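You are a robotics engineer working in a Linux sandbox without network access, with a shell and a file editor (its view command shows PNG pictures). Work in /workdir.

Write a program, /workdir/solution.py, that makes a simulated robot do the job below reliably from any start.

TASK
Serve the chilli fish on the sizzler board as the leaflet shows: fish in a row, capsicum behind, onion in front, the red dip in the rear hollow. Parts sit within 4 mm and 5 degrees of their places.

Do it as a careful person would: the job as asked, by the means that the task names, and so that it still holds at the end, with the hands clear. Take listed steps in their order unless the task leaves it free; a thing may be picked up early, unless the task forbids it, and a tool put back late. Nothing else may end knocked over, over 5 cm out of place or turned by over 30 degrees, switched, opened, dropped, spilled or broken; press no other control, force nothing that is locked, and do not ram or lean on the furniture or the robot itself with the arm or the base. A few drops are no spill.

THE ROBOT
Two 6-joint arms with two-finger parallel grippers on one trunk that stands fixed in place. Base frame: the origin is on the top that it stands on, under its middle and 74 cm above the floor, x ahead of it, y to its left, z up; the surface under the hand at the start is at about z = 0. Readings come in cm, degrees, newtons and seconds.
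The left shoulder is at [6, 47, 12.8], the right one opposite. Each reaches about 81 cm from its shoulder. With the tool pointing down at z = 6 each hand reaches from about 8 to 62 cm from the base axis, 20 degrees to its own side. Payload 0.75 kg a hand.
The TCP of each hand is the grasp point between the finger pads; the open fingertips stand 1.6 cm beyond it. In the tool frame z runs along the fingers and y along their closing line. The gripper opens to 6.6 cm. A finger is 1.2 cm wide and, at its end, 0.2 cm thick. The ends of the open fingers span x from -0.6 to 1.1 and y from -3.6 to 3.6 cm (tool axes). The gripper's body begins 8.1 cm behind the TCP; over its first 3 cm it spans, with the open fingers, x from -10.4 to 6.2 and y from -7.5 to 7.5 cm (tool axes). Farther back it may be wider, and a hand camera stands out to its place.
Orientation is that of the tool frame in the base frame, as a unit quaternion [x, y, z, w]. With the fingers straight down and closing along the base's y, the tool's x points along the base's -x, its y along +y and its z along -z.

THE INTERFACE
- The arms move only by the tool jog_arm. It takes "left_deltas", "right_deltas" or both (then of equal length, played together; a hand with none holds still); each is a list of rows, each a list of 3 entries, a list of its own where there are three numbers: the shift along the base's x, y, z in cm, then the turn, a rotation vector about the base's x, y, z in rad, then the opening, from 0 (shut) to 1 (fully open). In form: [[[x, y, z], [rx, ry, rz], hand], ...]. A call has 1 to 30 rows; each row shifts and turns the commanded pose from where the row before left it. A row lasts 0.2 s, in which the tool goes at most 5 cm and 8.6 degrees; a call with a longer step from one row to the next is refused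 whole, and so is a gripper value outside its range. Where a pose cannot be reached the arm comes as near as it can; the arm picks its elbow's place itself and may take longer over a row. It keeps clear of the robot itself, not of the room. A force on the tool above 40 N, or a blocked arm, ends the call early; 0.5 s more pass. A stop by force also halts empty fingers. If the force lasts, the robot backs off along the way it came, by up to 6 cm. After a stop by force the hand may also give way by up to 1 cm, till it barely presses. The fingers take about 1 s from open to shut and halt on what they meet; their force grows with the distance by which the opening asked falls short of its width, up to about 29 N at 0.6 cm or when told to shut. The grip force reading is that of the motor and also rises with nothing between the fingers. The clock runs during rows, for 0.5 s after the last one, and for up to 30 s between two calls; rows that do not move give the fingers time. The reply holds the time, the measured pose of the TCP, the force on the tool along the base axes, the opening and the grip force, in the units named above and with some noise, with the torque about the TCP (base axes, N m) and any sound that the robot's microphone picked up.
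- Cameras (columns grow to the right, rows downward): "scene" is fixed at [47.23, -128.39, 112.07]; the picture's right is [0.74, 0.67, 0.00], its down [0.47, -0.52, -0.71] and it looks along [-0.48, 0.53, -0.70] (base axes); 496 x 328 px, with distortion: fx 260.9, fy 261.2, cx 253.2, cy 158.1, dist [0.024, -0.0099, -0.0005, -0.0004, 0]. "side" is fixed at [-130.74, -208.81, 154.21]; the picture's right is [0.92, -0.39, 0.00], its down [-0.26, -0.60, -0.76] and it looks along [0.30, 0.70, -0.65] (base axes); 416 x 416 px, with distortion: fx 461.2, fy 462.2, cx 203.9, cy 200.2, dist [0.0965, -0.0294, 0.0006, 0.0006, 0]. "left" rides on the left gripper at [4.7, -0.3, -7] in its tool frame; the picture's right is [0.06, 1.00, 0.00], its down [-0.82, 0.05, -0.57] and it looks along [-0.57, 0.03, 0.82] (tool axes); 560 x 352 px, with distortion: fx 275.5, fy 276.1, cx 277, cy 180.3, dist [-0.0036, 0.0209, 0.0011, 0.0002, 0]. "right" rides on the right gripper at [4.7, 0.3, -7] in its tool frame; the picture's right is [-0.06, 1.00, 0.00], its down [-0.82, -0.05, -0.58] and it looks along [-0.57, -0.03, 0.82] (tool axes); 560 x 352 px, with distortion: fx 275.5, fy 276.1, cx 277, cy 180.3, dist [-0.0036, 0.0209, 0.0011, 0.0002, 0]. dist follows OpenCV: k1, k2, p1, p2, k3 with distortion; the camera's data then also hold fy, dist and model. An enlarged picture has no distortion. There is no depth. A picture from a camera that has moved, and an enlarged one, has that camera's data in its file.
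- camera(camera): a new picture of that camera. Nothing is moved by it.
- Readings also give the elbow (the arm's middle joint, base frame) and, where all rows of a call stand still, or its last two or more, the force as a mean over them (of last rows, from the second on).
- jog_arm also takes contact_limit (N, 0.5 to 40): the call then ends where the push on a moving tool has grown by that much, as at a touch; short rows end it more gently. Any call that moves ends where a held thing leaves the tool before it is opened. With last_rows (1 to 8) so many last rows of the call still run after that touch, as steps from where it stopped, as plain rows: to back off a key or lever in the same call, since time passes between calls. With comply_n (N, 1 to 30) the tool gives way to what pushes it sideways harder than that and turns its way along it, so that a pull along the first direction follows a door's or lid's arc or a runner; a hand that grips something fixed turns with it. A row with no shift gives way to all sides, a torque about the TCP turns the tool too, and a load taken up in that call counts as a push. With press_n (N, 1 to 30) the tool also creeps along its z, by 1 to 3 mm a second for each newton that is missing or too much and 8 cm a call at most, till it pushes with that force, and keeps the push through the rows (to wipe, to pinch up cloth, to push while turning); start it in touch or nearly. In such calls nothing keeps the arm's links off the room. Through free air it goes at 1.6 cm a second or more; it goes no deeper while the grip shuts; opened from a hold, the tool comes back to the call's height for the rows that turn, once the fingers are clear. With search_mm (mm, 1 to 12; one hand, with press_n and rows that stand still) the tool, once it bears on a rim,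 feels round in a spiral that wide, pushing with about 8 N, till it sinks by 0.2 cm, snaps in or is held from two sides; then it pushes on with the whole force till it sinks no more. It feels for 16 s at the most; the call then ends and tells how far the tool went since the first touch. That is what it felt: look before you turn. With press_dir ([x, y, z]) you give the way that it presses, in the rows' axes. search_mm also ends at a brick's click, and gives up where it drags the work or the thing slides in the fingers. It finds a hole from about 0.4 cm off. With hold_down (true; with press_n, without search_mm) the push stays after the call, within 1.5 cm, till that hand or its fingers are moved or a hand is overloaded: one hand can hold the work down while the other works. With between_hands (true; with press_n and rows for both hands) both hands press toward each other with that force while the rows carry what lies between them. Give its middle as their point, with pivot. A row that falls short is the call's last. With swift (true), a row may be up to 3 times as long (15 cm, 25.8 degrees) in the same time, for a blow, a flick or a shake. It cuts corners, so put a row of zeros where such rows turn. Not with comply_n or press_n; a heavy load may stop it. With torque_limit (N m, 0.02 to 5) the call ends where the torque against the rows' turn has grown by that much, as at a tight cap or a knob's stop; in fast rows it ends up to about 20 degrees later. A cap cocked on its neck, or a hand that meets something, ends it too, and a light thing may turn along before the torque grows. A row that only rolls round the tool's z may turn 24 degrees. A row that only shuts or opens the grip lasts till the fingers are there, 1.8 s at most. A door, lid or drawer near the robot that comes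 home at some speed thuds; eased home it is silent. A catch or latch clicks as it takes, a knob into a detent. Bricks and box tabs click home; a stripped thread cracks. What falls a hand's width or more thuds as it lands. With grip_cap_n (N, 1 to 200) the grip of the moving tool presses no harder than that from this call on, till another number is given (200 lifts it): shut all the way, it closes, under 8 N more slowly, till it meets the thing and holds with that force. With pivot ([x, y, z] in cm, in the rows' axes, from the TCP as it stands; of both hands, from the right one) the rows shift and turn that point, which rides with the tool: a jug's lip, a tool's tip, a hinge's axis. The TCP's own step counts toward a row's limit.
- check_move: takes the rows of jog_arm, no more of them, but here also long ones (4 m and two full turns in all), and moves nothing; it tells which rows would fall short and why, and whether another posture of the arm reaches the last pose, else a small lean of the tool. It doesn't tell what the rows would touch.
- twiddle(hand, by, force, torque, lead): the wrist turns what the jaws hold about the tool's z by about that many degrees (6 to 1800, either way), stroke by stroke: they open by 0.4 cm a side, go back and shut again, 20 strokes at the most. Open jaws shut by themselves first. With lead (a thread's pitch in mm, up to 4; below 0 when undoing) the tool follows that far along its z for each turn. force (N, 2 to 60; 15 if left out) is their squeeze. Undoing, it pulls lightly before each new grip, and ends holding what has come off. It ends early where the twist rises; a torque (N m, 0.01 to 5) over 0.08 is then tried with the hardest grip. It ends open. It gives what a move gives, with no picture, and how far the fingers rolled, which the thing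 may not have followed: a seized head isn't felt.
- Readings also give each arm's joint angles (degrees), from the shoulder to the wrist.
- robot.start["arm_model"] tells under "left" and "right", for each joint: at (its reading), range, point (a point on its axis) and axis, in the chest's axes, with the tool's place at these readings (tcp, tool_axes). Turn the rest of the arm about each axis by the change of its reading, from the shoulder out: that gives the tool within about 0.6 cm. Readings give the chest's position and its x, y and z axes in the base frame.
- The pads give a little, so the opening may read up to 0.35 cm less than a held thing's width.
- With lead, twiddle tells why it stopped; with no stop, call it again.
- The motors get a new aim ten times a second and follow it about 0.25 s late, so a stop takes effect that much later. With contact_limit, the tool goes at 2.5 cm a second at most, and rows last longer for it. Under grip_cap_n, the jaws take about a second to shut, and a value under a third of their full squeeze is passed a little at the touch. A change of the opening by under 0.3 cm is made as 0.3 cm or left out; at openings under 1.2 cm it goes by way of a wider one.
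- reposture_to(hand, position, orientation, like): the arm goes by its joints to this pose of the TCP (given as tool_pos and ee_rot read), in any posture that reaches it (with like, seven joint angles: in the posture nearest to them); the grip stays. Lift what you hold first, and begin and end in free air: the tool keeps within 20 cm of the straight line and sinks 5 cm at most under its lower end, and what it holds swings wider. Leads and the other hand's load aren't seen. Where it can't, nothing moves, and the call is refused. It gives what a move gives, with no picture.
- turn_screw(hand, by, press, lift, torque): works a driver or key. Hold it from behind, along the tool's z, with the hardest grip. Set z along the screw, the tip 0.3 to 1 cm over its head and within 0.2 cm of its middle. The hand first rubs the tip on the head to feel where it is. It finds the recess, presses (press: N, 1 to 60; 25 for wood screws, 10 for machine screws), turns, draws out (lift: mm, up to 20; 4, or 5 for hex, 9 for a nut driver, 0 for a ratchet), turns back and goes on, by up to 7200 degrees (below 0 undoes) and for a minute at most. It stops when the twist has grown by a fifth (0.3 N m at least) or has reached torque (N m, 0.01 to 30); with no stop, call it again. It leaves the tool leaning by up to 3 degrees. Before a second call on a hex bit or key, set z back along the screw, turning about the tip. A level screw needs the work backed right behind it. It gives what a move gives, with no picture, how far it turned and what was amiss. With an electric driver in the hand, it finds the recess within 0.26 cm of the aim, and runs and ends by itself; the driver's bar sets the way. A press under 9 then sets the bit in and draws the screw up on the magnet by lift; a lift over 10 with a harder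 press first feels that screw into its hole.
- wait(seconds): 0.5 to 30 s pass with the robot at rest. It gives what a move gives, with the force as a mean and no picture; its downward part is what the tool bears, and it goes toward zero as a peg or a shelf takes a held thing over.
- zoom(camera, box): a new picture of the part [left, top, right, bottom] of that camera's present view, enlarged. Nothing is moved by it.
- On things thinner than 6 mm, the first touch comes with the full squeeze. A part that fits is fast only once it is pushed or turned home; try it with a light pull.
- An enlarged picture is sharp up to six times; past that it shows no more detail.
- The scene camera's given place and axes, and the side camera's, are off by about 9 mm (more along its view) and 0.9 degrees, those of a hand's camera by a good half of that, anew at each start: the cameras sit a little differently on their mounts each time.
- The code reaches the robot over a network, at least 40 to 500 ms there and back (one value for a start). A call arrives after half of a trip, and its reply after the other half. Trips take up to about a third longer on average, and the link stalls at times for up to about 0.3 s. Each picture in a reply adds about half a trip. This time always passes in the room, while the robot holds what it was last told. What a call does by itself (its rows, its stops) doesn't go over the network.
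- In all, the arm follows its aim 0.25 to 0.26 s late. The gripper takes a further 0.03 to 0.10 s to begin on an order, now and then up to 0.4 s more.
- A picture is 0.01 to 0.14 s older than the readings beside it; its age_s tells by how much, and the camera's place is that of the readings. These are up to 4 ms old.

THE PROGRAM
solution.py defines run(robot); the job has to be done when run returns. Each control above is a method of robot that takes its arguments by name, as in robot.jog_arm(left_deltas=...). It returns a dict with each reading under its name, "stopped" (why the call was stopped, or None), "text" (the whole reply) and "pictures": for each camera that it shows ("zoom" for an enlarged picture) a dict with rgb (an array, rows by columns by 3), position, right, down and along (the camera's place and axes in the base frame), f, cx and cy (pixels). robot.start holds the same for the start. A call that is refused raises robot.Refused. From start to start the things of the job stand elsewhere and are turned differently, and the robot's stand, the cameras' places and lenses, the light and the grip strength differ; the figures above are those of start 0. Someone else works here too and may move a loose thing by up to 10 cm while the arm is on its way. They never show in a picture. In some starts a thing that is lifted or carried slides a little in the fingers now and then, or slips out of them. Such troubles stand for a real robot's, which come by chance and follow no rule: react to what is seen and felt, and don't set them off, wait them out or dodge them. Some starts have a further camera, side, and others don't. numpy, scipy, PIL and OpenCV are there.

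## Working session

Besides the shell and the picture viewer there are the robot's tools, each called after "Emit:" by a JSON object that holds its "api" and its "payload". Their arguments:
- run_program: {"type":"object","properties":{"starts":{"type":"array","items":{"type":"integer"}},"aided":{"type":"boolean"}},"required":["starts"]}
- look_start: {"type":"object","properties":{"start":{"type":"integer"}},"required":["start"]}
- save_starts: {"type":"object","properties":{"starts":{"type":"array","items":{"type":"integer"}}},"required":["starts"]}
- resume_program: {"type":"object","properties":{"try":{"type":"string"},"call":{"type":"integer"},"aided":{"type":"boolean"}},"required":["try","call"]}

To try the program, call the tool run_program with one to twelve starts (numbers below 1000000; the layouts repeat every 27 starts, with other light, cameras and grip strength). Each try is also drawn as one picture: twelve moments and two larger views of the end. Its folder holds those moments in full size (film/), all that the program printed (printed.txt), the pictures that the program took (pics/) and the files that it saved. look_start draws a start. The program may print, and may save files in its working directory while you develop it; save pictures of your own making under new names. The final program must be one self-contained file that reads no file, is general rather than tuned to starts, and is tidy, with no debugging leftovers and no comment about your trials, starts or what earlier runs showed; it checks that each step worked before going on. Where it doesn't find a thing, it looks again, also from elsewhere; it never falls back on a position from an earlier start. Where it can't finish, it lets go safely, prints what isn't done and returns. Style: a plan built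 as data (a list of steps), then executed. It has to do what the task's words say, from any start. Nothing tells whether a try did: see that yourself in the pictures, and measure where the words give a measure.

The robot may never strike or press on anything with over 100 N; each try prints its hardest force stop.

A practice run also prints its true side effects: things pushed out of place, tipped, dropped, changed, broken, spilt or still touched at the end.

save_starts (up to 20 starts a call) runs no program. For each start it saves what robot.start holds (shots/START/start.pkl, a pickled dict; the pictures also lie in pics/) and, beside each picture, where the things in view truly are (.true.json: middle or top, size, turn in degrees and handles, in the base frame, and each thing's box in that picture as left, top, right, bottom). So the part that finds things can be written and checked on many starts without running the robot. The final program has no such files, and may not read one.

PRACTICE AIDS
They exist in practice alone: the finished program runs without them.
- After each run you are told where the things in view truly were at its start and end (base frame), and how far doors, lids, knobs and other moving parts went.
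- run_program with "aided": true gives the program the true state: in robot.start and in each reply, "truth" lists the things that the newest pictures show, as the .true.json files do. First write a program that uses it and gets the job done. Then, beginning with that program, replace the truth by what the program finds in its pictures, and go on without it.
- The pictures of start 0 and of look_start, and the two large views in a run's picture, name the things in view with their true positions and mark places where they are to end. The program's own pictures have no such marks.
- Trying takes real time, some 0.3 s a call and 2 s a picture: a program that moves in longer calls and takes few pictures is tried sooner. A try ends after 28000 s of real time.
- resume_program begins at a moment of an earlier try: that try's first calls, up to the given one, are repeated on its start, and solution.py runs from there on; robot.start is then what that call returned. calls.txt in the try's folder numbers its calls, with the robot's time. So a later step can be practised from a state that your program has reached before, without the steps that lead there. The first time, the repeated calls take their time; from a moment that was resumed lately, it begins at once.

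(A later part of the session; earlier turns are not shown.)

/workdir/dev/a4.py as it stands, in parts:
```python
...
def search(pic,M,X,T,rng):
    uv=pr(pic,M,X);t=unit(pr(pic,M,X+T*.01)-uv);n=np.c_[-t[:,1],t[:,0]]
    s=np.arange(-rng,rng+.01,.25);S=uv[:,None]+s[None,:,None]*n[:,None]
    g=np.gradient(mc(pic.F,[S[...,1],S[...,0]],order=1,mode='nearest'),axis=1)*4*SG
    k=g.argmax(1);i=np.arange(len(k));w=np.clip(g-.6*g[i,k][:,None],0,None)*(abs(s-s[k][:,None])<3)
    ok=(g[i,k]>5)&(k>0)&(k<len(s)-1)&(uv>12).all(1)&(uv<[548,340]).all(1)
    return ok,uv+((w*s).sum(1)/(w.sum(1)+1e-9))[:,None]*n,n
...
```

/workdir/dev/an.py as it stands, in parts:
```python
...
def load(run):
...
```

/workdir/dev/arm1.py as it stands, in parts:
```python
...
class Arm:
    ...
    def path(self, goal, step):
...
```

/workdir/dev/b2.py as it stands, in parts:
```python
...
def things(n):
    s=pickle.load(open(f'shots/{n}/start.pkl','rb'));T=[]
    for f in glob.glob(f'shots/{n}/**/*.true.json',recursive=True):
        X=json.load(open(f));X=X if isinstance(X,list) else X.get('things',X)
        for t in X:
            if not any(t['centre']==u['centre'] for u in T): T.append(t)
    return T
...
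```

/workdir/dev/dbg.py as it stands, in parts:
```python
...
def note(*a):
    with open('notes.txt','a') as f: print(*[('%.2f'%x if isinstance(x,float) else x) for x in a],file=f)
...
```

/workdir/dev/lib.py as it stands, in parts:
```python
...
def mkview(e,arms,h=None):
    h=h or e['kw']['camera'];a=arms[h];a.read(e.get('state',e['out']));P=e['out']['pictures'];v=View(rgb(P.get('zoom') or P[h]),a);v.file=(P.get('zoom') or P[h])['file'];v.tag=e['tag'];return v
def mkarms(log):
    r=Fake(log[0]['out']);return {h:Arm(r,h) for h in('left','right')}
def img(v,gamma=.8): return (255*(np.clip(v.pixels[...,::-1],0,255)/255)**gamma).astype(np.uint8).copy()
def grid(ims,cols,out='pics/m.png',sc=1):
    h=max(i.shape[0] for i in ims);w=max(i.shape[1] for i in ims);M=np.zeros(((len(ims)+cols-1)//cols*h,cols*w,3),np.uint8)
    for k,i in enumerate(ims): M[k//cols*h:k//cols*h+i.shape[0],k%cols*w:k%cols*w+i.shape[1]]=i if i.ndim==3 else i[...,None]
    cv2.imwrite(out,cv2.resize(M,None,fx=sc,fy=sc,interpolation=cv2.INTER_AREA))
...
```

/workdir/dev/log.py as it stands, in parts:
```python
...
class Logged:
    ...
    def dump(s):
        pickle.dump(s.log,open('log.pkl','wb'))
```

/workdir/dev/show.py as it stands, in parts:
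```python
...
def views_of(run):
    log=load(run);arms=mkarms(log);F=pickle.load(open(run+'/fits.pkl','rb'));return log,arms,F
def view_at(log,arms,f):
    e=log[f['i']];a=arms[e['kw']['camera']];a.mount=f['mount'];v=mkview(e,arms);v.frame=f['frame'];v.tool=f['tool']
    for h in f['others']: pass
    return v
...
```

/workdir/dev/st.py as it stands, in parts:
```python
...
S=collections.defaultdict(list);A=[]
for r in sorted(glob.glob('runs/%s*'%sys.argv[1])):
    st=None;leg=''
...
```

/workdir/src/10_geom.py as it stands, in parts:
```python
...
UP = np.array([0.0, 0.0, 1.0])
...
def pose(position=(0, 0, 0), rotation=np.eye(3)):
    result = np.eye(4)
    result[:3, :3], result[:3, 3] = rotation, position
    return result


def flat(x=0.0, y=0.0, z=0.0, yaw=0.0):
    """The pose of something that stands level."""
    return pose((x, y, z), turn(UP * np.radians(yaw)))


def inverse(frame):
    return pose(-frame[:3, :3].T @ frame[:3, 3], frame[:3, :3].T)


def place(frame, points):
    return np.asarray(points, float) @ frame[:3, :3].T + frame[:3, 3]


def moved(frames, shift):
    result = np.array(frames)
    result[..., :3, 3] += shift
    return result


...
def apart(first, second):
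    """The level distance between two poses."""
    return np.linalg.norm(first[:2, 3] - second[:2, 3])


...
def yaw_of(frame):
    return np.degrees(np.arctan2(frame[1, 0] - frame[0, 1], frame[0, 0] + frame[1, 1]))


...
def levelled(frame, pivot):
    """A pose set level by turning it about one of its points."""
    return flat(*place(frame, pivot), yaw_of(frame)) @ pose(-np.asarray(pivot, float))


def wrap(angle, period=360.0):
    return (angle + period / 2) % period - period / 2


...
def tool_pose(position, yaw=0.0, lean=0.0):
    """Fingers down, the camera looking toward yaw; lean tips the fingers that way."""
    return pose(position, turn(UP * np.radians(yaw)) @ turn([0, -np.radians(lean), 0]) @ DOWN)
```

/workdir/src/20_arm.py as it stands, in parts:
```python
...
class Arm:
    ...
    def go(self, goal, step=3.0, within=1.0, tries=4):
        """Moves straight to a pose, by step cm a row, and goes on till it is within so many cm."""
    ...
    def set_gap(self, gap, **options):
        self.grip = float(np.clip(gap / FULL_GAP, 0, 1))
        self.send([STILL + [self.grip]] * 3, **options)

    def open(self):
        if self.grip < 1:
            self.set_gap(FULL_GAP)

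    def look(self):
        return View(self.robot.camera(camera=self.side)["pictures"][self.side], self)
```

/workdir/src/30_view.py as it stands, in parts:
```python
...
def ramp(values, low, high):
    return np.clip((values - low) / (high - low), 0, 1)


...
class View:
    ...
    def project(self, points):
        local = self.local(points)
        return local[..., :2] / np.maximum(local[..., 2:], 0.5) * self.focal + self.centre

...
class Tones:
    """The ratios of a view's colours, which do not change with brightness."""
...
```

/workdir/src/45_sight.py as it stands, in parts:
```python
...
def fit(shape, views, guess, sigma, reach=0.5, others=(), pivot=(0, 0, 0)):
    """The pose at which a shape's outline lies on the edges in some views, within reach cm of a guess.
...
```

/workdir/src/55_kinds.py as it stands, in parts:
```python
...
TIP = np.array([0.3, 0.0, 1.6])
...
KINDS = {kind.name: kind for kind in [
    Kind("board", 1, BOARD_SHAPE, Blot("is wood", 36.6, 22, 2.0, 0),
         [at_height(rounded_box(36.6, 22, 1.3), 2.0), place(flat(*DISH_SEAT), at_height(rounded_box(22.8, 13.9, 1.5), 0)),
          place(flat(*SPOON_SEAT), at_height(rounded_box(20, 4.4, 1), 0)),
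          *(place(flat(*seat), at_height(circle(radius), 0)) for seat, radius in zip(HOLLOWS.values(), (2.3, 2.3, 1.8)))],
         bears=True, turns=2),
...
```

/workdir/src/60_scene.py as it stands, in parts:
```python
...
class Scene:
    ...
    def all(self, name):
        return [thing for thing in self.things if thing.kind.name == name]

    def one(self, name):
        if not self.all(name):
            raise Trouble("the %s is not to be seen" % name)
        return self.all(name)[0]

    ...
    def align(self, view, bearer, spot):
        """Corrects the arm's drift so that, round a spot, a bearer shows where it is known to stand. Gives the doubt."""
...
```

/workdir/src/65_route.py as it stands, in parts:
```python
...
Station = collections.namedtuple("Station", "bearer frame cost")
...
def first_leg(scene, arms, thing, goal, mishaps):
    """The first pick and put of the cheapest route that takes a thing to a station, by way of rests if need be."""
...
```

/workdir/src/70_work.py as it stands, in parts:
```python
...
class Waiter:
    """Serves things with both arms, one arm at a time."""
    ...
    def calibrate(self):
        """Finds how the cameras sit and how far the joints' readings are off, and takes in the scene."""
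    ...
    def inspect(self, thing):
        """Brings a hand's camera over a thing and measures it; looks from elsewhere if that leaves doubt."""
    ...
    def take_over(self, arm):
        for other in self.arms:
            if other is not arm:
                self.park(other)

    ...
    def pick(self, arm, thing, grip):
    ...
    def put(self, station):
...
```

```bash
cd /workdir; cat dev/mk2.sh dev/log.py dev/dbg.py dev/sm.py; ls dev; ls
```

```text
#!/bin/bash
cd /workdir; cat src/[1-8]*.py dev/log.py dev/dbg.py $1 > solution.py; python3 -m py_compile solution.py
import pickle, time
class Logged:
    def __init__(s,robot):
        s._r=robot;s.start=robot.start;s.Refused=robot.Refused;s.log=[];s.tag=None
        s._add('start',{},robot.start)
    def _add(s,n,kw,o):
        c={k:v for k,v in o.items() if k!='pictures'}
        c['pictures']={k:{a:b for a,b in p.items() if a!='rgb'} for k,p in o.get('pictures',{}).items()}
        s.log.append(dict(call=n,kw=kw,out=c,tag=s.tag))
    def __getattr__(s,n):
        f=getattr(s._r,n)
        def g(**kw):
            o=f(**kw);s._add(n,kw,o);return o
        return g
    def dump(s):
        pickle.dump(s.log,open('log.pkl','wb'))
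np.set_printoptions(precision=2,suppress=True,linewidth=200)
def note(*a):
    with open('notes.txt','a') as f: print(*[('%.2f'%x if isinstance(x,float) else x) for x in a],file=f)
def truly(view,thing,frame=None):
    """truth of the thing relative to the true board, against the belief relative to the believed board"""
    r=view.arm.robot;T=r.log[-1]['out'].get('truth')
    if not T: return ''
    for t in T:
        if 'board' in t['name']: r.board=t
    frame=thing.frame if frame is None else frame;kind=thing.kind
    C=[t for t in T if kind.name in t['name']]
    if not C or not r.board: return ''
    B=W[0].scene.one('board').frame;M=B@inverse(flat(*r.board['centre'][:2],0,r.board['yaw']))
    c=place(frame,[0,0,kind.cloud[:,2].max()/2]);t=min(C,key=lambda t:np.linalg.norm(place(M,t['centre'])-c))
    return 'TRUE-est %s yaw %.1f tilt %s pic %d'%(place(M,t['centre'])-c,wrap(t['yaw']+yaw_of(M)-yaw_of(frame)),t['tilt'],len(r.log)-1)
W=[]
_init=Waiter.__init__
def _i(s,robot): W.append(s);_init(s,robot)
Waiter.__init__=_i
_run=run
def run(robot):
    robot=Logged(robot);robot.board=None
    for t in robot.start.get('truth',[]):
        if 'board' in t['name']: robot.board=t
    try: _run(robot)
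    except Exception:
        import traceback;note('CRASH',traceback.format_exc());print('CRASH',traceback.format_exc()[-200:])
    finally: robot.dump()
FITS=[]
_fit=fit
def fit(shape,views,guess,sigma,reach=.5,others=(),pivot=(0,0,0)):
    r=_fit(shape,views,guess,sigma,reach,others,pivot)
    if len(views)==1:
        v=views[0];FITS.append(dict(i=len(v.arm.robot.log)-1,kind=[k for k in KINDS if KINDS[k].shape.colour==shape.colour and (KINDS[k].shape is shape or isinstance(shape,Trace))][0],trace=(shape.points,shape.normals) if isinstance(shape,Trace) else None,guess=guess,sigma=sigma,reach=reach,others=[np.float32(cv2.convexHull(np.float32(v.project(o)))) for o in others if v.local(o)[:,2].mean()>2],pivot=pivot,found=tuple(r),frame=v.frame,tool=v.tool,mount=v.arm.mount))
    return r
_dump=Logged.dump
def _d(s): _dump(s);pickle.dump(FITS,open('fits.pkl','wb'))
Logged.dump=_d
_go=Arm.go
def _g(s,goal,*a,**k):
    try: _go(s,goal,*a,**k)
    except Trouble:
        note('GO FAILED',len(s.robot.log),offset(s.pose,goal)*[1,1,1,57,57,57],goal[:3,3],s.force,s.strain(goal),np.degrees(s.reading));raise
Arm.go=_g
def _true(name,near=None):
    for e in reversed(W[0].arms[0].robot.log):
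        C=[t for t in e['out'].get('truth') or [] if name in t['name'] and not(name=='spoon' and 0)]
        if near is not None: C=[t for t in C if np.hypot(*(np.array(t['centre'][:2])-near))<2]
        if C: return min(C,key=lambda t:0 if near is None else np.hypot(*(np.array(t['centre'][:2])-near)))
        if near is not None and e['call']=='camera' and W[0].arms[0].robot.log[-1] is e and not FINAL: return None
FINAL=[]
def verdict(step):
    b=_true(step.on)
    if not b: return ''
    G=flat(*b['centre'][:2],b['foot_top_z'][0],b['yaw'])@flat(*step.seat);t=_true(step.what,G[:2,3])
    if not t: return 'far'
    d=place(inverse(flat(*G[:3,3],b['yaw'])),[*t['centre'][:2],t['foot_top_z'][0]])
    return '(%.1f %.1f %.1f|%d|%d)'%(*d,wrap(t['yaw']-yaw_of(G))*(KINDS[step.what].turns==1),t['tilt'])
_run2=run
def run(robot):
    _run2(robot);FINAL.append(1)
    s=' '.join(st.what[:2]+verdict(st) for st in PLAN);note('FINAL',s,'t=%d'%max(a.reply['t'] for a in W[0].arms),'moves',W[0].moves)
"""sm.py PREFIX start:idx ... [-c colour]"""
from show import *
a=sys.argv[2:];col=None;cols=None;sc=1
if '-c' in a: i=a.index('-c');col=a[i+1];del a[i:i+2]
if '-n' in a: i=a.index('-n');cols=int(a[i+1]);del a[i:i+2]
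I=[];c={}
for x in a:
    n,ids=x.split(':');run=glob.glob('runs/%s_start%s'%(sys.argv[1],n))[0]
    if n not in c: c={n:views_of(run)}
    log,arms,F=c[n]
    for i in map(int,ids.split(',')):
        if any(f['i']==i for f in F): I.append(overlay(log,arms,F,i,1,col))
        else: I.append(img(mkview(log[i],arms)))
cols=cols or (2 if len(I)<5 else 3);grid(I,cols,sc=min(1,1400/560/cols))
a1.py
a2.py
a3.py
a4.py
a5.py
a6.py
a7.py
a8.py
ac.py
ac2.py
ac3.py
ac4.py
an.py
arm1.py
b1.py
b2.py
b3.py
b4.py
b5.py
b6.py
b7.py
b8.py
bad66.npy
base0.py
c1.py
c2.py
c3.py
c4.py
c5.py
c6.py
c7.py
c8.py
cams7.pkl
d1.py
d10.py
d11.py
d12.py
d13.py
d14.py
d15.py
d16.py
d17.py
d18.py
d19.py
d2.py
d3.py
d4.py
d5.py
d6.py
d7.py
d8.py
d9.py
dbg.py
e1.py
e2.py
e3.py
e4.py
e5.py
e6.py
exp.py
fish.npy
fitshape.py
follows.pkl
fr1.py
fr2.py
kin0.py
leaf.npy
lib.py
log.py
mk.sh
mk2.sh
mont.py
mounts.pkl
rect.py
replay.py
rf.py
show.py
sm.py
sp1.py
sp2.py
sp3.py
sp4.py
sp5.py
st.py
stitch.py
sv.py
tr.py
track.pkl
__pycache__
dev
old
pics
runs
shots
solution.py
src
start0
tab.py
```

```bash
cd /workdir; python3 dev/sm.py 017 1:584,545,253 8:858,645 25:491 -n 3 2>&1 | tail -3; ls runs | tail -8; du -sh runs; df -h . | tail -1
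```

```text
016_start8
016_start9
017_start1
017_start16
017_start25
017_start7
017_start8
017_start9
1.8G	runs
/dev/vda        252G  3.3G   78G   5% /
```

View /workdir/pics/m.png

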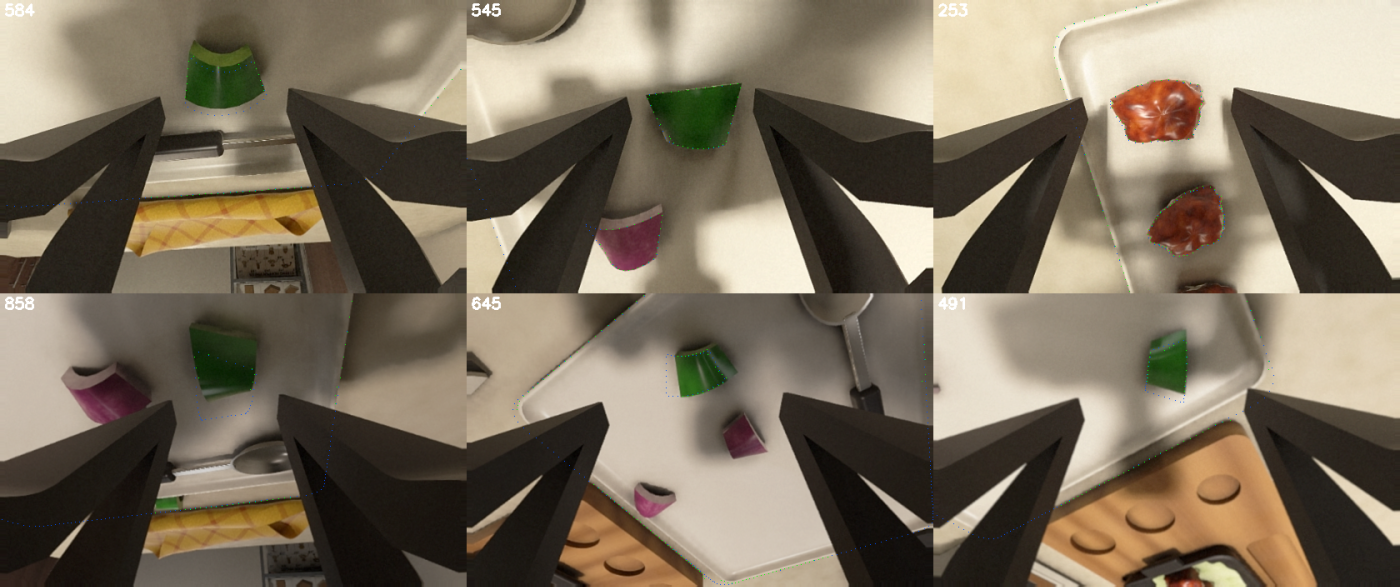

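```bash
cd /workdir; python3 - <<'E'
import json,glob
f=sorted(glob.glob('shots/0/pics/*scene*.true.json'))[0]
d=json.load(open(f))
for t in (d if isinstance(d,list) else d.get('things',d)): print(t)
E
grep -n "left the\|TROUBLE" runs/017_start1/notes.txt | head -30
```

```text
{'name': 'wooden sizzler board', 'centre': [36.5, 14.7, 1.0], 'size': [36.6, 22.0, 2.0], 'yaw': -90.0, 'tilt': 0, 'foot_top_z': [0.0, 2.0], 'box': [368, 135, 428, 186]}
{'name': 'black sizzler dish', 'centre': [37.8, 53.8, 1.4], 'size': [26.6, 14.5, 2.0], 'yaw': 4.0, 'tilt': 0, 'foot_top_z': [0.4, 2.4], 'box': [407, 118, 446, 140]}
{'name': 'glazed chilli fish piece', 'centre': [26.7, -15.5, 1.6], 'size': [4.6, 3.1, 2.4], 'yaw': -8.0, 'tilt': 0, 'foot_top_z': [0.4, 2.9], 'box': [356, 175, 365, 182]}
{'name': 'glazed chilli fish piece', 'centre': [27.1, -21.9, 1.6], 'size': [4.6, 3.1, 2.4], 'yaw': 17.0, 'tilt': 0, 'foot_top_z': [0.4, 2.9], 'box': [352, 182, 360, 189]}
{'name': 'glazed chilli fish piece', 'centre': [28.7, -31.3, 1.6], 'size': [4.6, 3.1, 2.4], 'yaw': 150.0, 'tilt': 0, 'foot_top_z': [0.4, 2.9], 'box': [346, 194, 355, 201]}
{'name': 'glazed chilli fish piece', 'centre': [34.0, -15.4, 1.6], 'size': [4.6, 3.1, 2.4], 'yaw': 12.0, 'tilt': 0, 'foot_top_z': [0.4, 2.9], 'box': [369, 181, 378, 189]}
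{'name': 'glazed chilli fish piece', 'centre': [34.4, -21.9, 1.6], 'size': [4.6, 3.1, 2.4], 'yaw': -3.0, 'tilt': 0, 'foot_top_z': [0.4, 2.9], 'box': [365, 188, 374, 196]}
{'name': 'capsicum chunk', 'centre': [41.9, -12.5, 1.3], 'size': [3.8, 2.5, 1.7], 'yaw': 125.0, 'tilt': 0, 'foot_top_z': [0.4, 2.1], 'box': [386, 187, 392, 193]}
{'name': 'capsicum chunk', 'centre': [41.8, -24.9, 1.3], 'size': [3.8, 2.5, 1.7], 'yaw': -178.0, 'tilt': 0, 'foot_top_z': [0.4, 2.1], 'box': [376, 201, 383, 207]}
{'name': 'red onion chunk', 'centre': [47.1, -14.3, 1.3], 'size': [3.8, 2.5, 1.7], 'yaw': -73.0, 'tilt': 0, 'foot_top_z': [0.4, 2.1], 'box': [396, 195, 402, 201]}
{'name': 'red onion chunk', 'centre': [48.8, -22.2, 1.3], 'size': [3.8, 2.5, 1.7], 'yaw': 69.0, 'tilt': 0, 'foot_top_z': [0.4, 2.1], 'box': [392, 205, 399, 211]}
{'name': 'glass of chilli dip', 'centre': [48.3, 42.9, 2.1], 'size': [5.6, 5.6, 3.4], 'yaw': -86.0, 'tilt': 0, 'foot_top_z': [0.4, 3.8], 'box': [430, 138, 441, 145]}
{'name': 'glass of soy dip', 'centre': [39.3, 42.4, 2.1], 'size': [5.6, 5.6, 3.4], 'yaw': -86.0, 'tilt': 0, 'foot_top_z': [0.4, 3.8], 'box': [415, 132, 426, 140]}
{'name': 'lime half', 'centre': [30.1, 41.8, 1.5], 'size': [4.0, 4.0, 2.1], 'yaw': -86.0, 'tilt': 0, 'foot_top_z': [0.4, 2.5]}
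{'name': 'black handled serving spoon', 'centre': [42.3, -29.8, 1.1], 'size': [18.8, 3.8, 1.4], 'yaw': -178.0, 'tilt': 0, 'foot_top_z': [0.4, 1.8], 'box': [358, 200, 397, 222]}
{'name': 'white food tray', 'centre': [37.5, -22.2, 0.7], 'size': [24.0, 30.0, 1.3], 'yaw': -88.0, 'tilt': 0, 'foot_top_z': [0.0, 1.3], 'box': [338, 171, 411, 227]}
217:TROUBLE fish the right arm was stopped (stopped in row 5 (right hand): the held thing left the tool; the commanded pose is now the measured one)
246:TROUBLE fish the fish is not where it was
276:TROUBLE fish the fish is not where it was
305:TROUBLE fish the fish is not where it was
334:TROUBLE fish the fish is not where it was
484:TROUBLE capsicum the fingers did not close on the capsicum as they should
520:TROUBLE capsicum the capsicum is not where it was
903:TROUBLE spoon the left hand does not get where it should
956:TROUBLE spoon the spoon is not where it was
984:TROUBLE spoon the spoon is not where it was
1037:TROUBLE spoon the spoon is not where it was
1182:TROUBLE fish the fish is not where it was
1235:TROUBLE fish the fish is not where it was
1290:TROUBLE fish the fish is not where it was
1318:TROUBLE fish the fish is not where it was
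1425:TROUBLE spoon no spoon is to be seen
1476:TROUBLE spoon no spoon is to be seen
1527:TROUBLE spoon no spoon is to be seen
1555:TROUBLE spoon the spoon is not where it was
1653:TROUBLE fish the fish is not where it was
1728:TROUBLE fish the fish is not where it was
1756:TROUBLE fish the fish is not where it was
1809:TROUBLE fish the fish is not where it was
1889:TROUBLE spoon no spoon is to be seen
1942:TROUBLE spoon the spoon is not where it was
1994:TROUBLE spoon no spoon is to be seen
2048:TROUBLE spoon the spoon is not where it was
2127:TROUBLE fish the fish is not where it was
2155:TROUBLE fish the fish is not where it was
2209:TROUBLE fish the fish is not where it was
```

```bash
cd /workdir; cat > dev/x1.py <<'E'
def run(robot):
    robot=Logged(robot);robot.board=None
    try: tumble(robot)
    except Exception:
        import traceback;note('CRASH',traceback.format_exc());print('CRASH',traceback.format_exc()[-300:])
    finally: robot.dump()
def tumble(robot):
    w=Waiter(robot);w.calibrate();sc=w.scene;board=sc.one('board')
    tb=[t for t in robot.start['truth'] if 'board' in t['name']][0];robot.board=tb
    M=board.frame@inverse(flat(*tb['centre'][:2],0,tb['yaw']))
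    home=board.frame@flat(-2,1,1.4,0)
    series=[('fish',90,[30,40,50,60,60,60,60,60,60]),('fish',0,[40,60,75,75,75,75,75]),('capsicum',90,[40,60,60,60,60,60,60,60]),('onion',0,[40,60,75,75,75,75]),('lime',0,[30,45,60,70,70,70,70])]
    for n,(name,close,angles) in enumerate(series):
        thing=sc.all(name)[0]
        for k in range(3):
            w.inspect(thing);leg=first_leg(sc,w.arms,thing,Station(board,home,0),[]);thing.frame=leg.start
            w.pick(leg.arm,thing,leg.grip);w.put(leg.end)
            if apart(thing.frame,home)<1: break
        sc.things.remove(thing)
        arm=w.arms[0];w.take_over(arm);spot=home[:3,3].copy()
        def see(tag):
            nonlocal spot
            arm.open()
            arm.go(tool_pose([spot[0]-1,spot[1],10],0,-8),2,1);v=arm.look()
            with contextlib.suppress(Trouble): sc.align(v,board,spot)
            T=[t for t in robot.log[-1]['out']['truth'] if name in t['name']]
            t=min(T,key=lambda t:np.linalg.norm(place(M,t['centre'])-spot));spot=place(M,t['centre'])
            note('SEE',name,close,tag,t['centre'],t['size'],t['yaw'],t['tilt'],t['foot_top_z'],'pic',len(robot.log)-1)
            return t
        arm.go(moved(arm.pose,6*UP));t=see('start')
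        yaw=wrap(t['yaw']+yaw_of(M)+close,180)
        for a in angles+[None]:
            try:
                lean=-(a or 0)/2-3
                P=pose(-(TIP+[0,0,-0.7]));z=max(spot[2],2.35)
                tool=tool_pose([*spot[:2],z],yaw,lean)@P
                arm.go(moved(tool,4*UP),2,.3);arm.go(tool,1,.15,2);arm.set_gap(0,grip_cap_n=6);gap=arm.gap
                arm.go(moved(tool,3*UP),1)
                if a is None:
                    end=place(board.frame,[-13+4.5*n,-7.8,3.4])
                    arm.go(tool_pose(end+3*UP,0,0)@P,2);arm.go(tool_pose(end,0,0)@P,1);arm.open();arm.go(moved(arm.pose,6*UP));break
                tool=tool_pose([*(0.6*spot[:2]+0.4*home[:2,3]),1.4+(2.3 if close==0 and name!='lime' else 1.7)],yaw,lean+a)@P
                arm.go(moved(tool,2.5*UP),1.5);arm.go(tool,1,.2,1);arm.open();arm.go(moved(arm.pose,5*UP))
                t=see('%d gap %.2f'%(a,gap))
            except Trouble as e:
                note('TROUBLE',e);arm.open();arm.go(moved(arm.pose,5*UP));see('after trouble')
E
dev/mk2.sh dev/x1.py
```

```text
(no output)
```

Emit:
{"api": "run_program", "payload": {"starts": [0], "aided": true}}

```text
start 0: the program ran to its end; ended at 990 s after 517 calls; force stops 0; side effects: none; picture: runs/018_start0/film.png
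truly, at the start (base frame, cm): wooden sizzler board middle [36.5, 14.7, 1.0], turned -90.0 degrees; black sizzler dish middle [37.8, 53.8, 1.4], turned 4.0 degrees; glazed chilli fish piece middle [26.7, -15.5, 1.6], turned -8.0 degrees; glazed chilli fish piece middle [27.1, -21.9, 1.6], turned 17.0 degrees; glazed chilli fish piece middle [28.7, -31.3, 1.6], turned 150.0 degrees; glazed chilli fish piece middle [34.0, -15.4, 1.6], turned 12.0 degrees; glazed chilli fish piece middle [34.4, -21.9, 1.6], turned -3.0 degrees; capsicum chunk middle [41.9, -12.5, 1.3], turned 125.0 degrees; capsicum chunk middle [41.8, -24.9, 1.3], turned -178.0 degrees; red onion chunk middle [47.1, -14.3, 1.3], turned -73.0 degrees; red onion chunk middle [48.8, -22.2, 1.3], turned 69.0 degrees; glass of chilli dip middle [48.3, 42.9, 2.1], turned -86.0 degrees; glass of soy dip middle [39.3, 42.4, 2.1], turned -86.0 degrees; lime half middle [30.1, 41.8, 1.5], turned -86.0 degrees; black handled serving spoon middle [42.3, -29.8, 1.1], turned -178.0 degrees; white food tray middle [37.5, -22.2, 0.7], turned -88.0 degrees
truly, at the end (base frame, cm): wooden sizzler board middle [36.2, 15.8, 1.0], turned -91.0 degrees; black sizzler dish middle [37.8, 53.8, 1.4], turned 4.0 degrees; glazed chilli fish piece middle [28.6, 24.8, 2.4], turned -83.0 degrees; glazed chilli fish piece middle [27.1, -21.9, 1.6], turned 17.0 degrees; glazed chilli fish piece middle [28.8, 28.8, 2.8], turned -89.0 degrees; glazed chilli fish piece middle [34.0, -15.4, 1.6], turned 12.0 degrees; glazed chilli fish piece middle [34.4, -21.9, 1.6], turned -3.0 degrees; capsicum chunk middle [28.9, 18.7, 2.2], turned 179.0 degrees; capsicum chunk middle [41.8, -24.9, 1.3], turned -178.0 degrees; red onion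 chunk middle [28.4, 5.6, 2.9], turned -152.0 degrees; red onion chunk middle [48.8, -22.2, 1.3], turned 69.0 degrees; glass of chilli dip middle [48.3, 42.9, 2.1], turned -86.0 degrees; glass of soy dip middle [39.3, 42.4, 2.1], turned -86.0 degrees; lime half middle [30.1, 41.8, 1.5], turned -86.0 degrees; black handled serving spoon middle [42.3, -29.8, 1.1], turned -178.0 degrees; yellow napkin middle [36.1, -46.0, 0.6], its own corners [[28.6, -45.8, 0.1], [18.4, -55.4, 0.2], [37.1, -39.8, 0.2], [55.5, -39.3, 0.9]], 54% lying open
CRASH e=leg.start
    ~~~~~~~~~^^^^^^^
  File "solution.py", line 1419, in inspect
    if self.watch(arm, thing)[1] < 0.09:
       ~~~~~~~~~~^^^^^^^^^^^^
  File "solution.py", line 1377, in watch
    raise Trouble("the %s is not where it was" % kind.name)
<run_path>.Trouble: the onion is not where it was
```

```bash
cd /workdir; grep -E "SEE|TROUBLE" runs/018_start0/notes.txt
```

```text
SEE fish 90 start [37.6, 16.6, 2.6] [4.6, 3.1, 2.4] -92.00 0 [1.4, 3.9] pic 117
SEE fish 90 30 gap 4.34 [38.3, 16.9, 2.6] [4.6, 3.1, 2.4] -91.00 0 [1.4, 3.9] pic 127
SEE fish 90 40 gap 4.34 [39.0, 16.9, 2.6] [4.6, 3.1, 2.4] -92.00 0 [1.4, 3.9] pic 137
SEE fish 90 50 gap 4.37 [39.7, 16.9, 2.6] [4.6, 3.1, 2.4] -93.00 0 [1.4, 3.9] pic 147
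SEE fish 90 60 gap 4.31 [38.1, 17.2, 2.8] [4.6, 3.1, 2.4] -92.00 87 [0.9, 4.7] pic 158
SEE fish 90 60 gap 4.34 [37.4, 16.9, 2.4] [4.6, 3.1, 2.4] -98.00 168 [0.8, 4.1] pic 168
SEE fish 90 60 gap 4.23 [37.3, 17.1, 2.9] [4.6, 3.1, 2.4] -99.00 130 [0.4, 5.3] pic 178
SEE fish 90 60 gap 4.17 [37.4, 16.7, 2.9] [4.6, 3.1, 2.4] -106.00 79 [1.1, 4.6] pic 188
SEE fish 90 60 gap 4.20 [37.0, 17.0, 2.6] [4.6, 3.1, 2.4] -104.00 0 [1.4, 3.9] pic 198
SEE fish 90 60 gap 4.20 [36.6, 17.7, 2.8] [4.6, 3.1, 2.4] -101.00 87 [0.9, 4.7] pic 208
SEE fish 0 start [37.3, 16.7, 2.6] [4.6, 3.1, 2.4] -91.00 0 [1.4, 3.9] pic 249
SEE fish 0 40 gap 2.80 [37.1, 17.8, 2.6] [4.6, 3.1, 2.4] -83.00 0 [1.4, 3.9] pic 259
SEE fish 0 60 gap 2.74 [37.1, 19.4, 2.6] [4.6, 3.1, 2.4] -81.00 0 [1.4, 3.9] pic 269
SEE fish 0 75 gap 2.77 [35.9, 15.0, 2.4] [4.6, 3.1, 2.4] 38.00 168 [0.8, 4.1] pic 279
SEE fish 0 75 gap 3.78 [37.4, 17.3, 2.4] [4.6, 3.1, 2.4] 10.00 168 [0.8, 4.1] pic 290
SEE fish 0 75 gap 4.12 [37.6, 18.8, 2.4] [4.6, 3.1, 2.4] 9.00 168 [0.8, 4.1] pic 300
SEE fish 0 75 gap 4.14 [37.6, 19.5, 2.4] [4.6, 3.1, 2.4] 9.00 168 [0.8, 4.1] pic 310
SEE fish 0 75 gap 4.14 [37.7, 20.0, 2.4] [4.6, 3.1, 2.4] 7.00 168 [0.8, 4.1] pic 320
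SEE capsicum 90 start [37.5, 16.6, 2.3] [3.8, 2.5, 1.7] -95.00 0 [1.4, 3.1] pic 392
SEE capsicum 90 40 gap 3.19 [38.6, 16.6, 2.3] [3.8, 2.5, 1.7] -93.00 0 [1.4, 3.1] pic 402
SEE capsicum 90 60 gap 3.28 [37.7, 16.9, 2.5] [3.8, 2.5, 1.7] -100.00 90 [1.1, 3.9] pic 412
SEE capsicum 90 60 gap 3.19 [36.7, 16.7, 2.2] [3.8, 2.5, 1.7] -97.00 171 [1.1, 3.4] pic 422
SEE capsicum 90 60 gap 2.58 [35.3, 17.2, 2.5] [3.8, 2.5, 1.7] -70.00 90 [1.1, 3.9] pic 432
SEE capsicum 90 60 gap 1.65 [33.4, 19.3, 2.2] [3.8, 2.5, 1.7] 160.00 172 [1.1, 3.4] pic 443
SEE capsicum 90 60 gap 2.30 [36.3, 17.9, 2.2] [3.8, 2.5, 1.7] 163.00 171 [1.1, 3.4] pic 453
SEE capsicum 90 60 gap 2.30 [37.6, 17.0, 2.2] [3.8, 2.5, 1.7] 162.00 171 [1.1, 3.4] pic 464
SEE capsicum 90 60 gap 2.35 [38.7, 16.4, 2.2] [3.8, 2.5, 1.7] 161.00 171 [1.1, 3.4] pic 474
```

```bash
cd /workdir; cat dev/show.py | head -60; cat dev/lib.py | head -60
```

```text
from lib import *
def views_of(run):
    log=load(run);arms=mkarms(log);F=pickle.load(open(run+'/fits.pkl','rb'));return log,arms,F
def view_at(log,arms,f):
    e=log[f['i']];a=arms[e['kw']['camera']];a.mount=f['mount'];v=mkview(e,arms);v.frame=f['frame'];v.tool=f['tool']
    for h in f['others']: pass
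    return v
def shape_of(f):
    sh=KINDS[f['kind']].shape
    if f.get('trace'): t=Trace.__new__(Trace);t.points,t.normals=f['trace'];t.colour=sh.colour;return t
    return sh
def overlay(log,arms,F,i,k=1,col=None):
    fs=[f for f in F if f['i']==i];v=view_at(log,arms,fs[0])
    im=img(v) if col is None else cv2.cvtColor(np.uint8(np.clip(v.colour(col),0,1)*255),cv2.COLOR_GRAY2BGR)
    im=cv2.resize(im,None,fx=k,fy=k,interpolation=cv2.INTER_CUBIC)
    for f in fs:
        v.frame=f['frame'];sh=shape_of(f);fr=f['found'][0];P,N=sh.outline(v,fr)
        mask=np.zeros(v.hidden.shape,np.uint8)
        for h in f['others']: cv2.fillConvexPoly(mask,np.int32(np.clip(h,-20000,20000)),1)
        m=match_outline(sh,v,fr,4,np.maximum(v.hidden,cv2.dilate(mask,np.ones((5,5),np.uint8))))
        dots(im,v.project(place(fr,P)),(255,80,0),k);dots(im,m.pixels,(0,255,0),k)
    cv2.putText(im,str(i),(5,18),0,.6,(255,255,255),2);return im
if __name__=='__main__':
    run=sorted(glob.glob('runs/*'+sys.argv[1]))[-1];log,arms,F=views_of(run)
    I=[int(x) for x in sys.argv[2:]];grid([overlay(log,arms,F,i) for i in I],2 if len(I)>1 else 1)
import glob,pickle,json,sys,time
for f in sorted(glob.glob('/workdir/src/[1-8]*.py')): exec(compile(open(f).read(),f,'exec'))
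np.set_printoptions(precision=2,suppress=True,linewidth=170)
from an import load
class Fake:
    def __init__(s,start): s.start=start
def rgb(p): return dict(p,rgb=cv2.imread(p['file'])[...,::-1].copy())
def mkview(e,arms,h=None):
    h=h or e['kw']['camera'];a=arms[h];a.read(e.get('state',e['out']));P=e['out']['pictures'];v=View(rgb(P.get('zoom') or P[h]),a);v.file=(P.get('zoom') or P[h])['file'];v.tag=e['tag'];return v
def mkarms(log):
    r=Fake(log[0]['out']);return {h:Arm(r,h) for h in('left','right')}
def img(v,gamma=.8): return (255*(np.clip(v.pixels[...,::-1],0,255)/255)**gamma).astype(np.uint8).copy()
def grid(ims,cols,out='pics/m.png',sc=1):
    h=max(i.shape[0] for i in ims);w=max(i.shape[1] for i in ims);M=np.zeros(((len(ims)+cols-1)//cols*h,cols*w,3),np.uint8)
    for k,i in enumerate(ims): M[k//cols*h:k//cols*h+i.shape[0],k%cols*w:k%cols*w+i.shape[1]]=i if i.ndim==3 else i[...,None]
    cv2.imwrite(out,cv2.resize(M,None,fx=sc,fy=sc,interpolation=cv2.INTER_AREA))
def dots(im,uv,c=(0,255,0),k=1):
    for p in uv:
        if abs(p).max()<5000: cv2.circle(im,(int(round((p[0]+.5)*k-.5)),int(round((p[1]+.5)*k-.5))),1 if k>1 else 0,c,-1)
def recal(run):
    """arms calibrated offline + all views (cached calibration)"""
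    import os
    log=load(run);arms=mkarms(log)
    E=[e for e in log[1:] if e['call'] in('camera','zoom') and e['kw']['camera'] in arms]
    V=[mkview(e,arms) for e in E]
    f=run+'/cal.pkl'
    if not os.path.exists(f):
        C=[v for v in V if v.tag in('survey','calib',None)]
        for a in arms.values(): calibrate_mount(a,[v for v in C if v.arm is a][:6])
        for v in C: v.update()
        b,sc=Overhead(C,'wood',2).find(36.6,22,range(-120,-59,3),1)[0]
        b,sh=calibrate_joints(C,b)
        pickle.dump(({h:(a.mount,a.bias) for h,a in arms.items()},b),open(f,'wb'))
    c,b=pickle.load(open(f,'rb'))
    for h,a in arms.items(): a.mount,a.bias=c[h]
    for v,e in zip(V,E): v.update();v.e=e
    return log,arms,V,b
def topview(v,frame,hx,hy,z,s=30,gamma=.7):
    x,y=np.meshgrid(np.arange(-hx,hx,1/s),-np.arange(-hy,hy,1/s))
    P=place(frame,np.stack([x,y,0*x+z],-1));uv=v.project(P).astype(np.float32)
    return cv2.remap(img(v,gamma),uv[...,0],uv[...,1],cv2.INTER_CUBIC)
def tpose(t,foot=False): return flat(*t['centre'][:2],t['foot_top_z'][0] if foot else t['centre'][2],t['yaw'])
def plot(x,Y,w=1300,h=230,lim=None):
    Y=np.array(Y,float).reshape(len(x),-1);im=np.full((h,w,3),255,np.uint8);lo,hi=lim or (Y.min()-1e-3,Y.max()+1e-3);x=np.array(x,float)
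    X=40+(x-x.min())/(np.ptp(x)+1e-9)*(w-50);f=lambda y:h-15-(y-lo)/(hi-lo)*(h-25)
    st=10**np.floor(np.log10((hi-lo)/2.5));st*=1 if (hi-lo)/st<12 else 2
    for t in np.arange(np.ceil(lo/st),hi/st)*st: cv2.line(im,(40,int(f(t))),(w,int(f(t))),(220,220,220));cv2.putText(im,'%g'%round(t,3),(0,int(f(t))+4),0,.35,(0,0,0))
    for t in np.linspace(x.min(),x.max(),12): cv2.putText(im,'%.4g'%t,(int(30+(t-x.min())/(np.ptp(x)+1e-9)*(w-50)),h-2),0,.35,(0,0,0))
    for y,c in zip(Y.T,[(0,0,255),(0,150,0),(255,0,0),(0,150,200),(200,0,200),(0,0,0)]):
        for a,b in zip(X,f(y)): cv2.circle(im,(int(a),int(np.clip(b,-5,h+5))),2,c,-1)
    return im
```

```bash
cd /workdir; cat > dev/x2.py <<'E'
from lib import *
import re
run=glob.glob('runs/%s*'%sys.argv[1])[0];log=load(run);arms=mkarms(log);I=[]
for l in open(run+'/notes.txt'):
    if not l.startswith('SEE'): continue
    i=int(l.split()[-1]);m=re.search(r'\] (-?[\d.]+) (\d+) \[',l);c=eval(re.search(r'\[.*?\]',l).group())
    v=mkview(log[i],arms);u=v.project(np.array(c)+[0,-0.5,0]).astype(int);u=np.clip(u,[85,85],[475,267])
    im=cv2.resize(img(v)[u[1]-85:u[1]+85,u[0]-85:u[0]+85],None,fx=1.15,fy=1.15);cv2.putText(im,'%d t%s y%s'%(i,m.group(2),m.group(1)[:-3]),(3,14),0,.45,(255,255,255),1);I.append(im)
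grid(I,7)
E
python3 dev/x2.py 018 2>&1 | tail
```

```text
(no output)
```

View /workdir/pics/m.png

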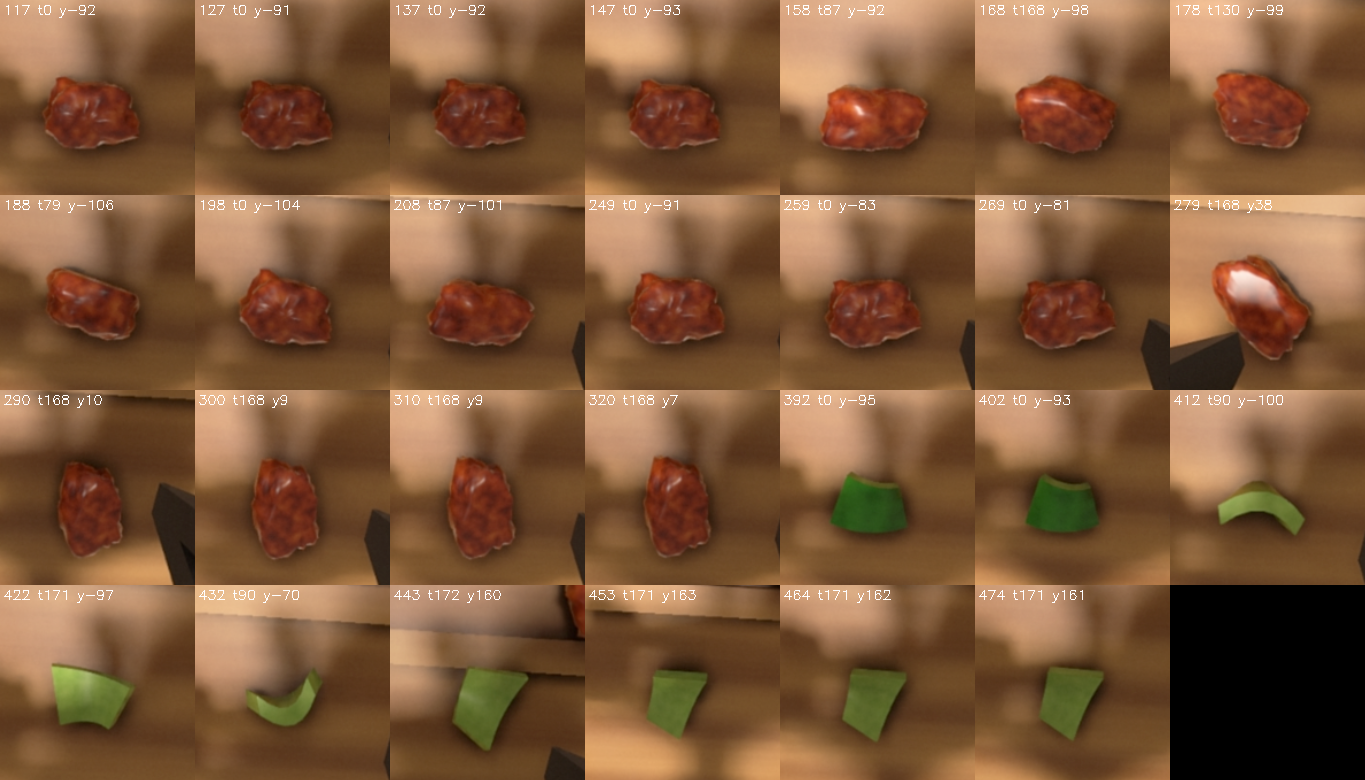

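```bash
cd /workdir; cat > dev/x3.py <<'E'
from lib import *
for run in sorted(glob.glob('runs/01[5-7]*')):
    try: log=load(run)
    except Exception: continue
    for i,e in enumerate(log):
        s=e['out'].get('stopped')
        if s and 'left the tool' in s:
            h='left' if 'left_deltas' in e['kw'] else 'right'
            j=max(k for k in range(i) if log[k]['kw'].get('grip_cap_n'))
            o=e['out'];p0=log[j]['out']
            # first truth afterwards
            print(run[5:],i,s[8:16],'calls since grip',i-j,'dt %.1f'%(o['t']-p0['t']),'gap %.2f->%.2f'%(p0[h+'_finger_gap'],o[h+'_finger_gap']),'F %.1f'%p0[h+'_finger_force'],'moved',np.array(o[h+'_tool_pos'])-p0[h+'_tool_pos'],'z',o[h+'_tool_pos'][2],'rows',len(e['kw'][h+'_deltas']),o.get('sound'))
E
python3 dev/x3.py 2>&1 | tail -20; python3 - <<'E'
import sys;sys.path.insert(0,'/workdir/dev')
from an import load
log=load('/workdir/runs/017_start1')
for e in log:
    if e['out'].get('stopped') and 'left the' in e['out']['stopped']: print(e['out']['text'][:1500])
E
```

```text
017_start1 260 in row 5 calls since grip 4 dt 5.0 gap 4.39->1.58 F 5.6 moved [ 2.78 10.18  2.94] z 5.64 rows 15 None
017_start8 437 in row 6 calls since grip 3 dt 3.7 gap 4.45->2.99 F 3.9 moved [ 1.45 14.33  2.72] z 4.82 rows 18 None
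017_start8 711 in row 3 calls since grip 1 dt 1.2 gap 3.23->2.50 F 4.1 moved [0.11 0.03 1.6 ] z 3.45 rows 3 None
017_start8 985 in row 3 calls since grip 1 dt 1.1 gap 3.65->2.99 F 4.3 moved [0.06 0.06 1.48] z 4.18 rows 3 None
017_start8 1672 in row 1 calls since grip 4 dt 4.2 gap 2.85->0.34 F 3.1 moved [-0.07 -0.26  3.43] z 7.61 rows 2 None
017_start8 1742 in row 3 calls since grip 1 dt 1.1 gap 3.81->3.18 F 4.6 moved [ 0.09 -0.19  1.03] z 6.25 rows 4 None
017_start9 330 in row 3 calls since grip 1 dt 1.8 gap 4.44->3.21 F 4.1 moved [0.19 0.13 1.67] z 4.02 rows 3 None
t: 426.6
left_tool_pos: [26.06, 40.58, 22.95]
left_ee_rot: [-0.016, 0.999, 0.026, 0.012]
left_contact_force: [0.8, -0.3, 0.2]
left_ft_torque: [-0.01, 0.05, -0.02]
left_finger_gap: 6.61
left_finger_force: 0.1
left_joint angles: [20.9, -28.3, 0.0, 116.7, -3.3, 91.6, 22.6]
left_elbow: [-2.39, 50.2, 42.0]
right_tool_pos: [30.55, -14.49, 5.64]
right_ee_rot: [0.706, 0.685, 0.132, -0.124]
right_contact_force: [0.8, -0.6, 0.0]
right_ft_torque: [0.02, 0.04, -0.01]
right_finger_gap: 1.58
right_finger_force: 0.0
right_joint angles: [46.3, 8.9, 0.0, 116.1, 21.1, 41.0, 123.7]
right_elbow: [13.31, -39.42, 41.51]
right joints allow a turn about the tool's z of: [50.0, -300.0]
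chest position: [0.0, -0.0, 12.8]
chest axes: [[1.0, 0.0, 0.0], [0.0, 1.0, 0.0], [0.0, 0.0, 1.0]]
stopped in row 5 (right hand): the held thing left the tool; the commanded pose is now the measured one
```

```bash
cd /workdir; cat > dev/x4.py <<'E'
from show import *
import re
run=glob.glob('runs/018*')[0];log,arms,F=views_of(run)
tb=[t for t in log[0]['out']['truth'] if 'board' in t['name']][0]
for l in open(run+'/notes.txt'):
    if not l.startswith('SEE'): continue
    i=int(l.split()[-1]);m=re.search(r'\] (-?[\d.]+) (\d+) \[',l);c=np.array(eval(re.search(r'\[.*?\]',l).group()));k=KINDS[l.split()[1]]
    f=[f for f in F if f['i']==i][0];v=view_at(log,arms,f)
    T=[t for t in log[i]['out']['truth'] if 'board' in t['name']];tb=T[0] if T else tb
    p=place(f['found'][0]@inverse(flat(*tb['centre'][:2],0,tb['yaw'])),c);S=[]
    for y in (0,180):
      best=0
      for dy in(-15,0,15):
        fr=flat(*p[:2],1.4,float(m.group(1))+y+dy)
        for _ in range(2): r=fit(k.shape,[v],fr,(.6,.6,.12,.01,.01,.2),.7,(),k.middle);fr=r.frame.copy();fr=levelled(fr,k.middle);fr[2,3]=1.4
        best=max(best,r.share)
      S.append(best)
    print(i,k.name,m.group(2),np.array(S))
E
python3 dev/x4.py 2>&1 | tail -30
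```

```text
117 fish 0 [0.865 0.384]
127 fish 0 [0.86  0.393]
137 fish 0 [0.884 0.362]
147 fish 0 [0.889 0.388]
158 fish 87 [0.386 0.535]
168 fish 168 [0.386 0.581]
178 fish 130 [0.456 0.59 ]
188 fish 79 [0.474 0.406]
198 fish 0 [0.85  0.453]
208 fish 87 [0.466 0.51 ]
249 fish 0 [0.844 0.399]
259 fish 0 [0.853 0.414]
269 fish 0 [0.851 0.413]
279 fish 168 [0.455 0.406]
290 fish 168 [0.41 0.7 ]
300 fish 168 [0.44  0.674]
310 fish 168 [0.39  0.639]
320 fish 168 [0.412 0.634]
392 capsicum 0 [0.968 0.411]
402 capsicum 0 [0.951 0.406]
412 capsicum 90 [0.314 0.191]
422 capsicum 171 [0.406 0.564]
432 capsicum 90 [0.218 0.34 ]
443 capsicum 172 [0.353 0.439]
453 capsicum 171 [0.504 0.511]
464 capsicum 171 [0.417 0.648]
474 capsicum 171 [0.411 0.633]
```

```bash
cd /workdir; cat > dev/x5.py <<'E'
from show import *
# crops of chunks where cut faces show, with tone maps
I=[]
for n,ids in (('1',[584,545]),('8',[858,645])):
    run=glob.glob('runs/017_start'+n)[0];log,arms,F=views_of(run)
    for i in ids:
        v=mkview(log[i],arms);t=Tones(v)
        g=lambda a,lo,hi:cv2.cvtColor(np.uint8(255*ramp(a,lo,hi)),cv2.COLOR_GRAY2BGR)
        I+=[img(v),g(t.pink,-.1,.4),g(-t.pink,-.1,.9)]
run=glob.glob('runs/017_start9')[0];log,arms,F=views_of(run)
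ids=[f['i'] for f in F if f['kind']=='onion' and f['found'][0][2,3]>1.5 and f['found'][0][2,3]<2.1]
for i in (ids[0],):
    v=mkview(log[i],arms);t=Tones(v);I+=[img(v),g(t.pink,-.1,.4),g(-t.pink,-.1,.9)]
run=glob.glob('runs/018*')[0];log,arms,F=views_of(run)
v=mkview(log[422],arms);t=Tones(v);I+=[img(v),g(t.pink,-.1,.4),g(-t.pink,-.1,.9)]
grid(I,3,sc=.66)
E
python3 dev/x5.py 2>&1 | tail -30
```

```text
(no output)
```

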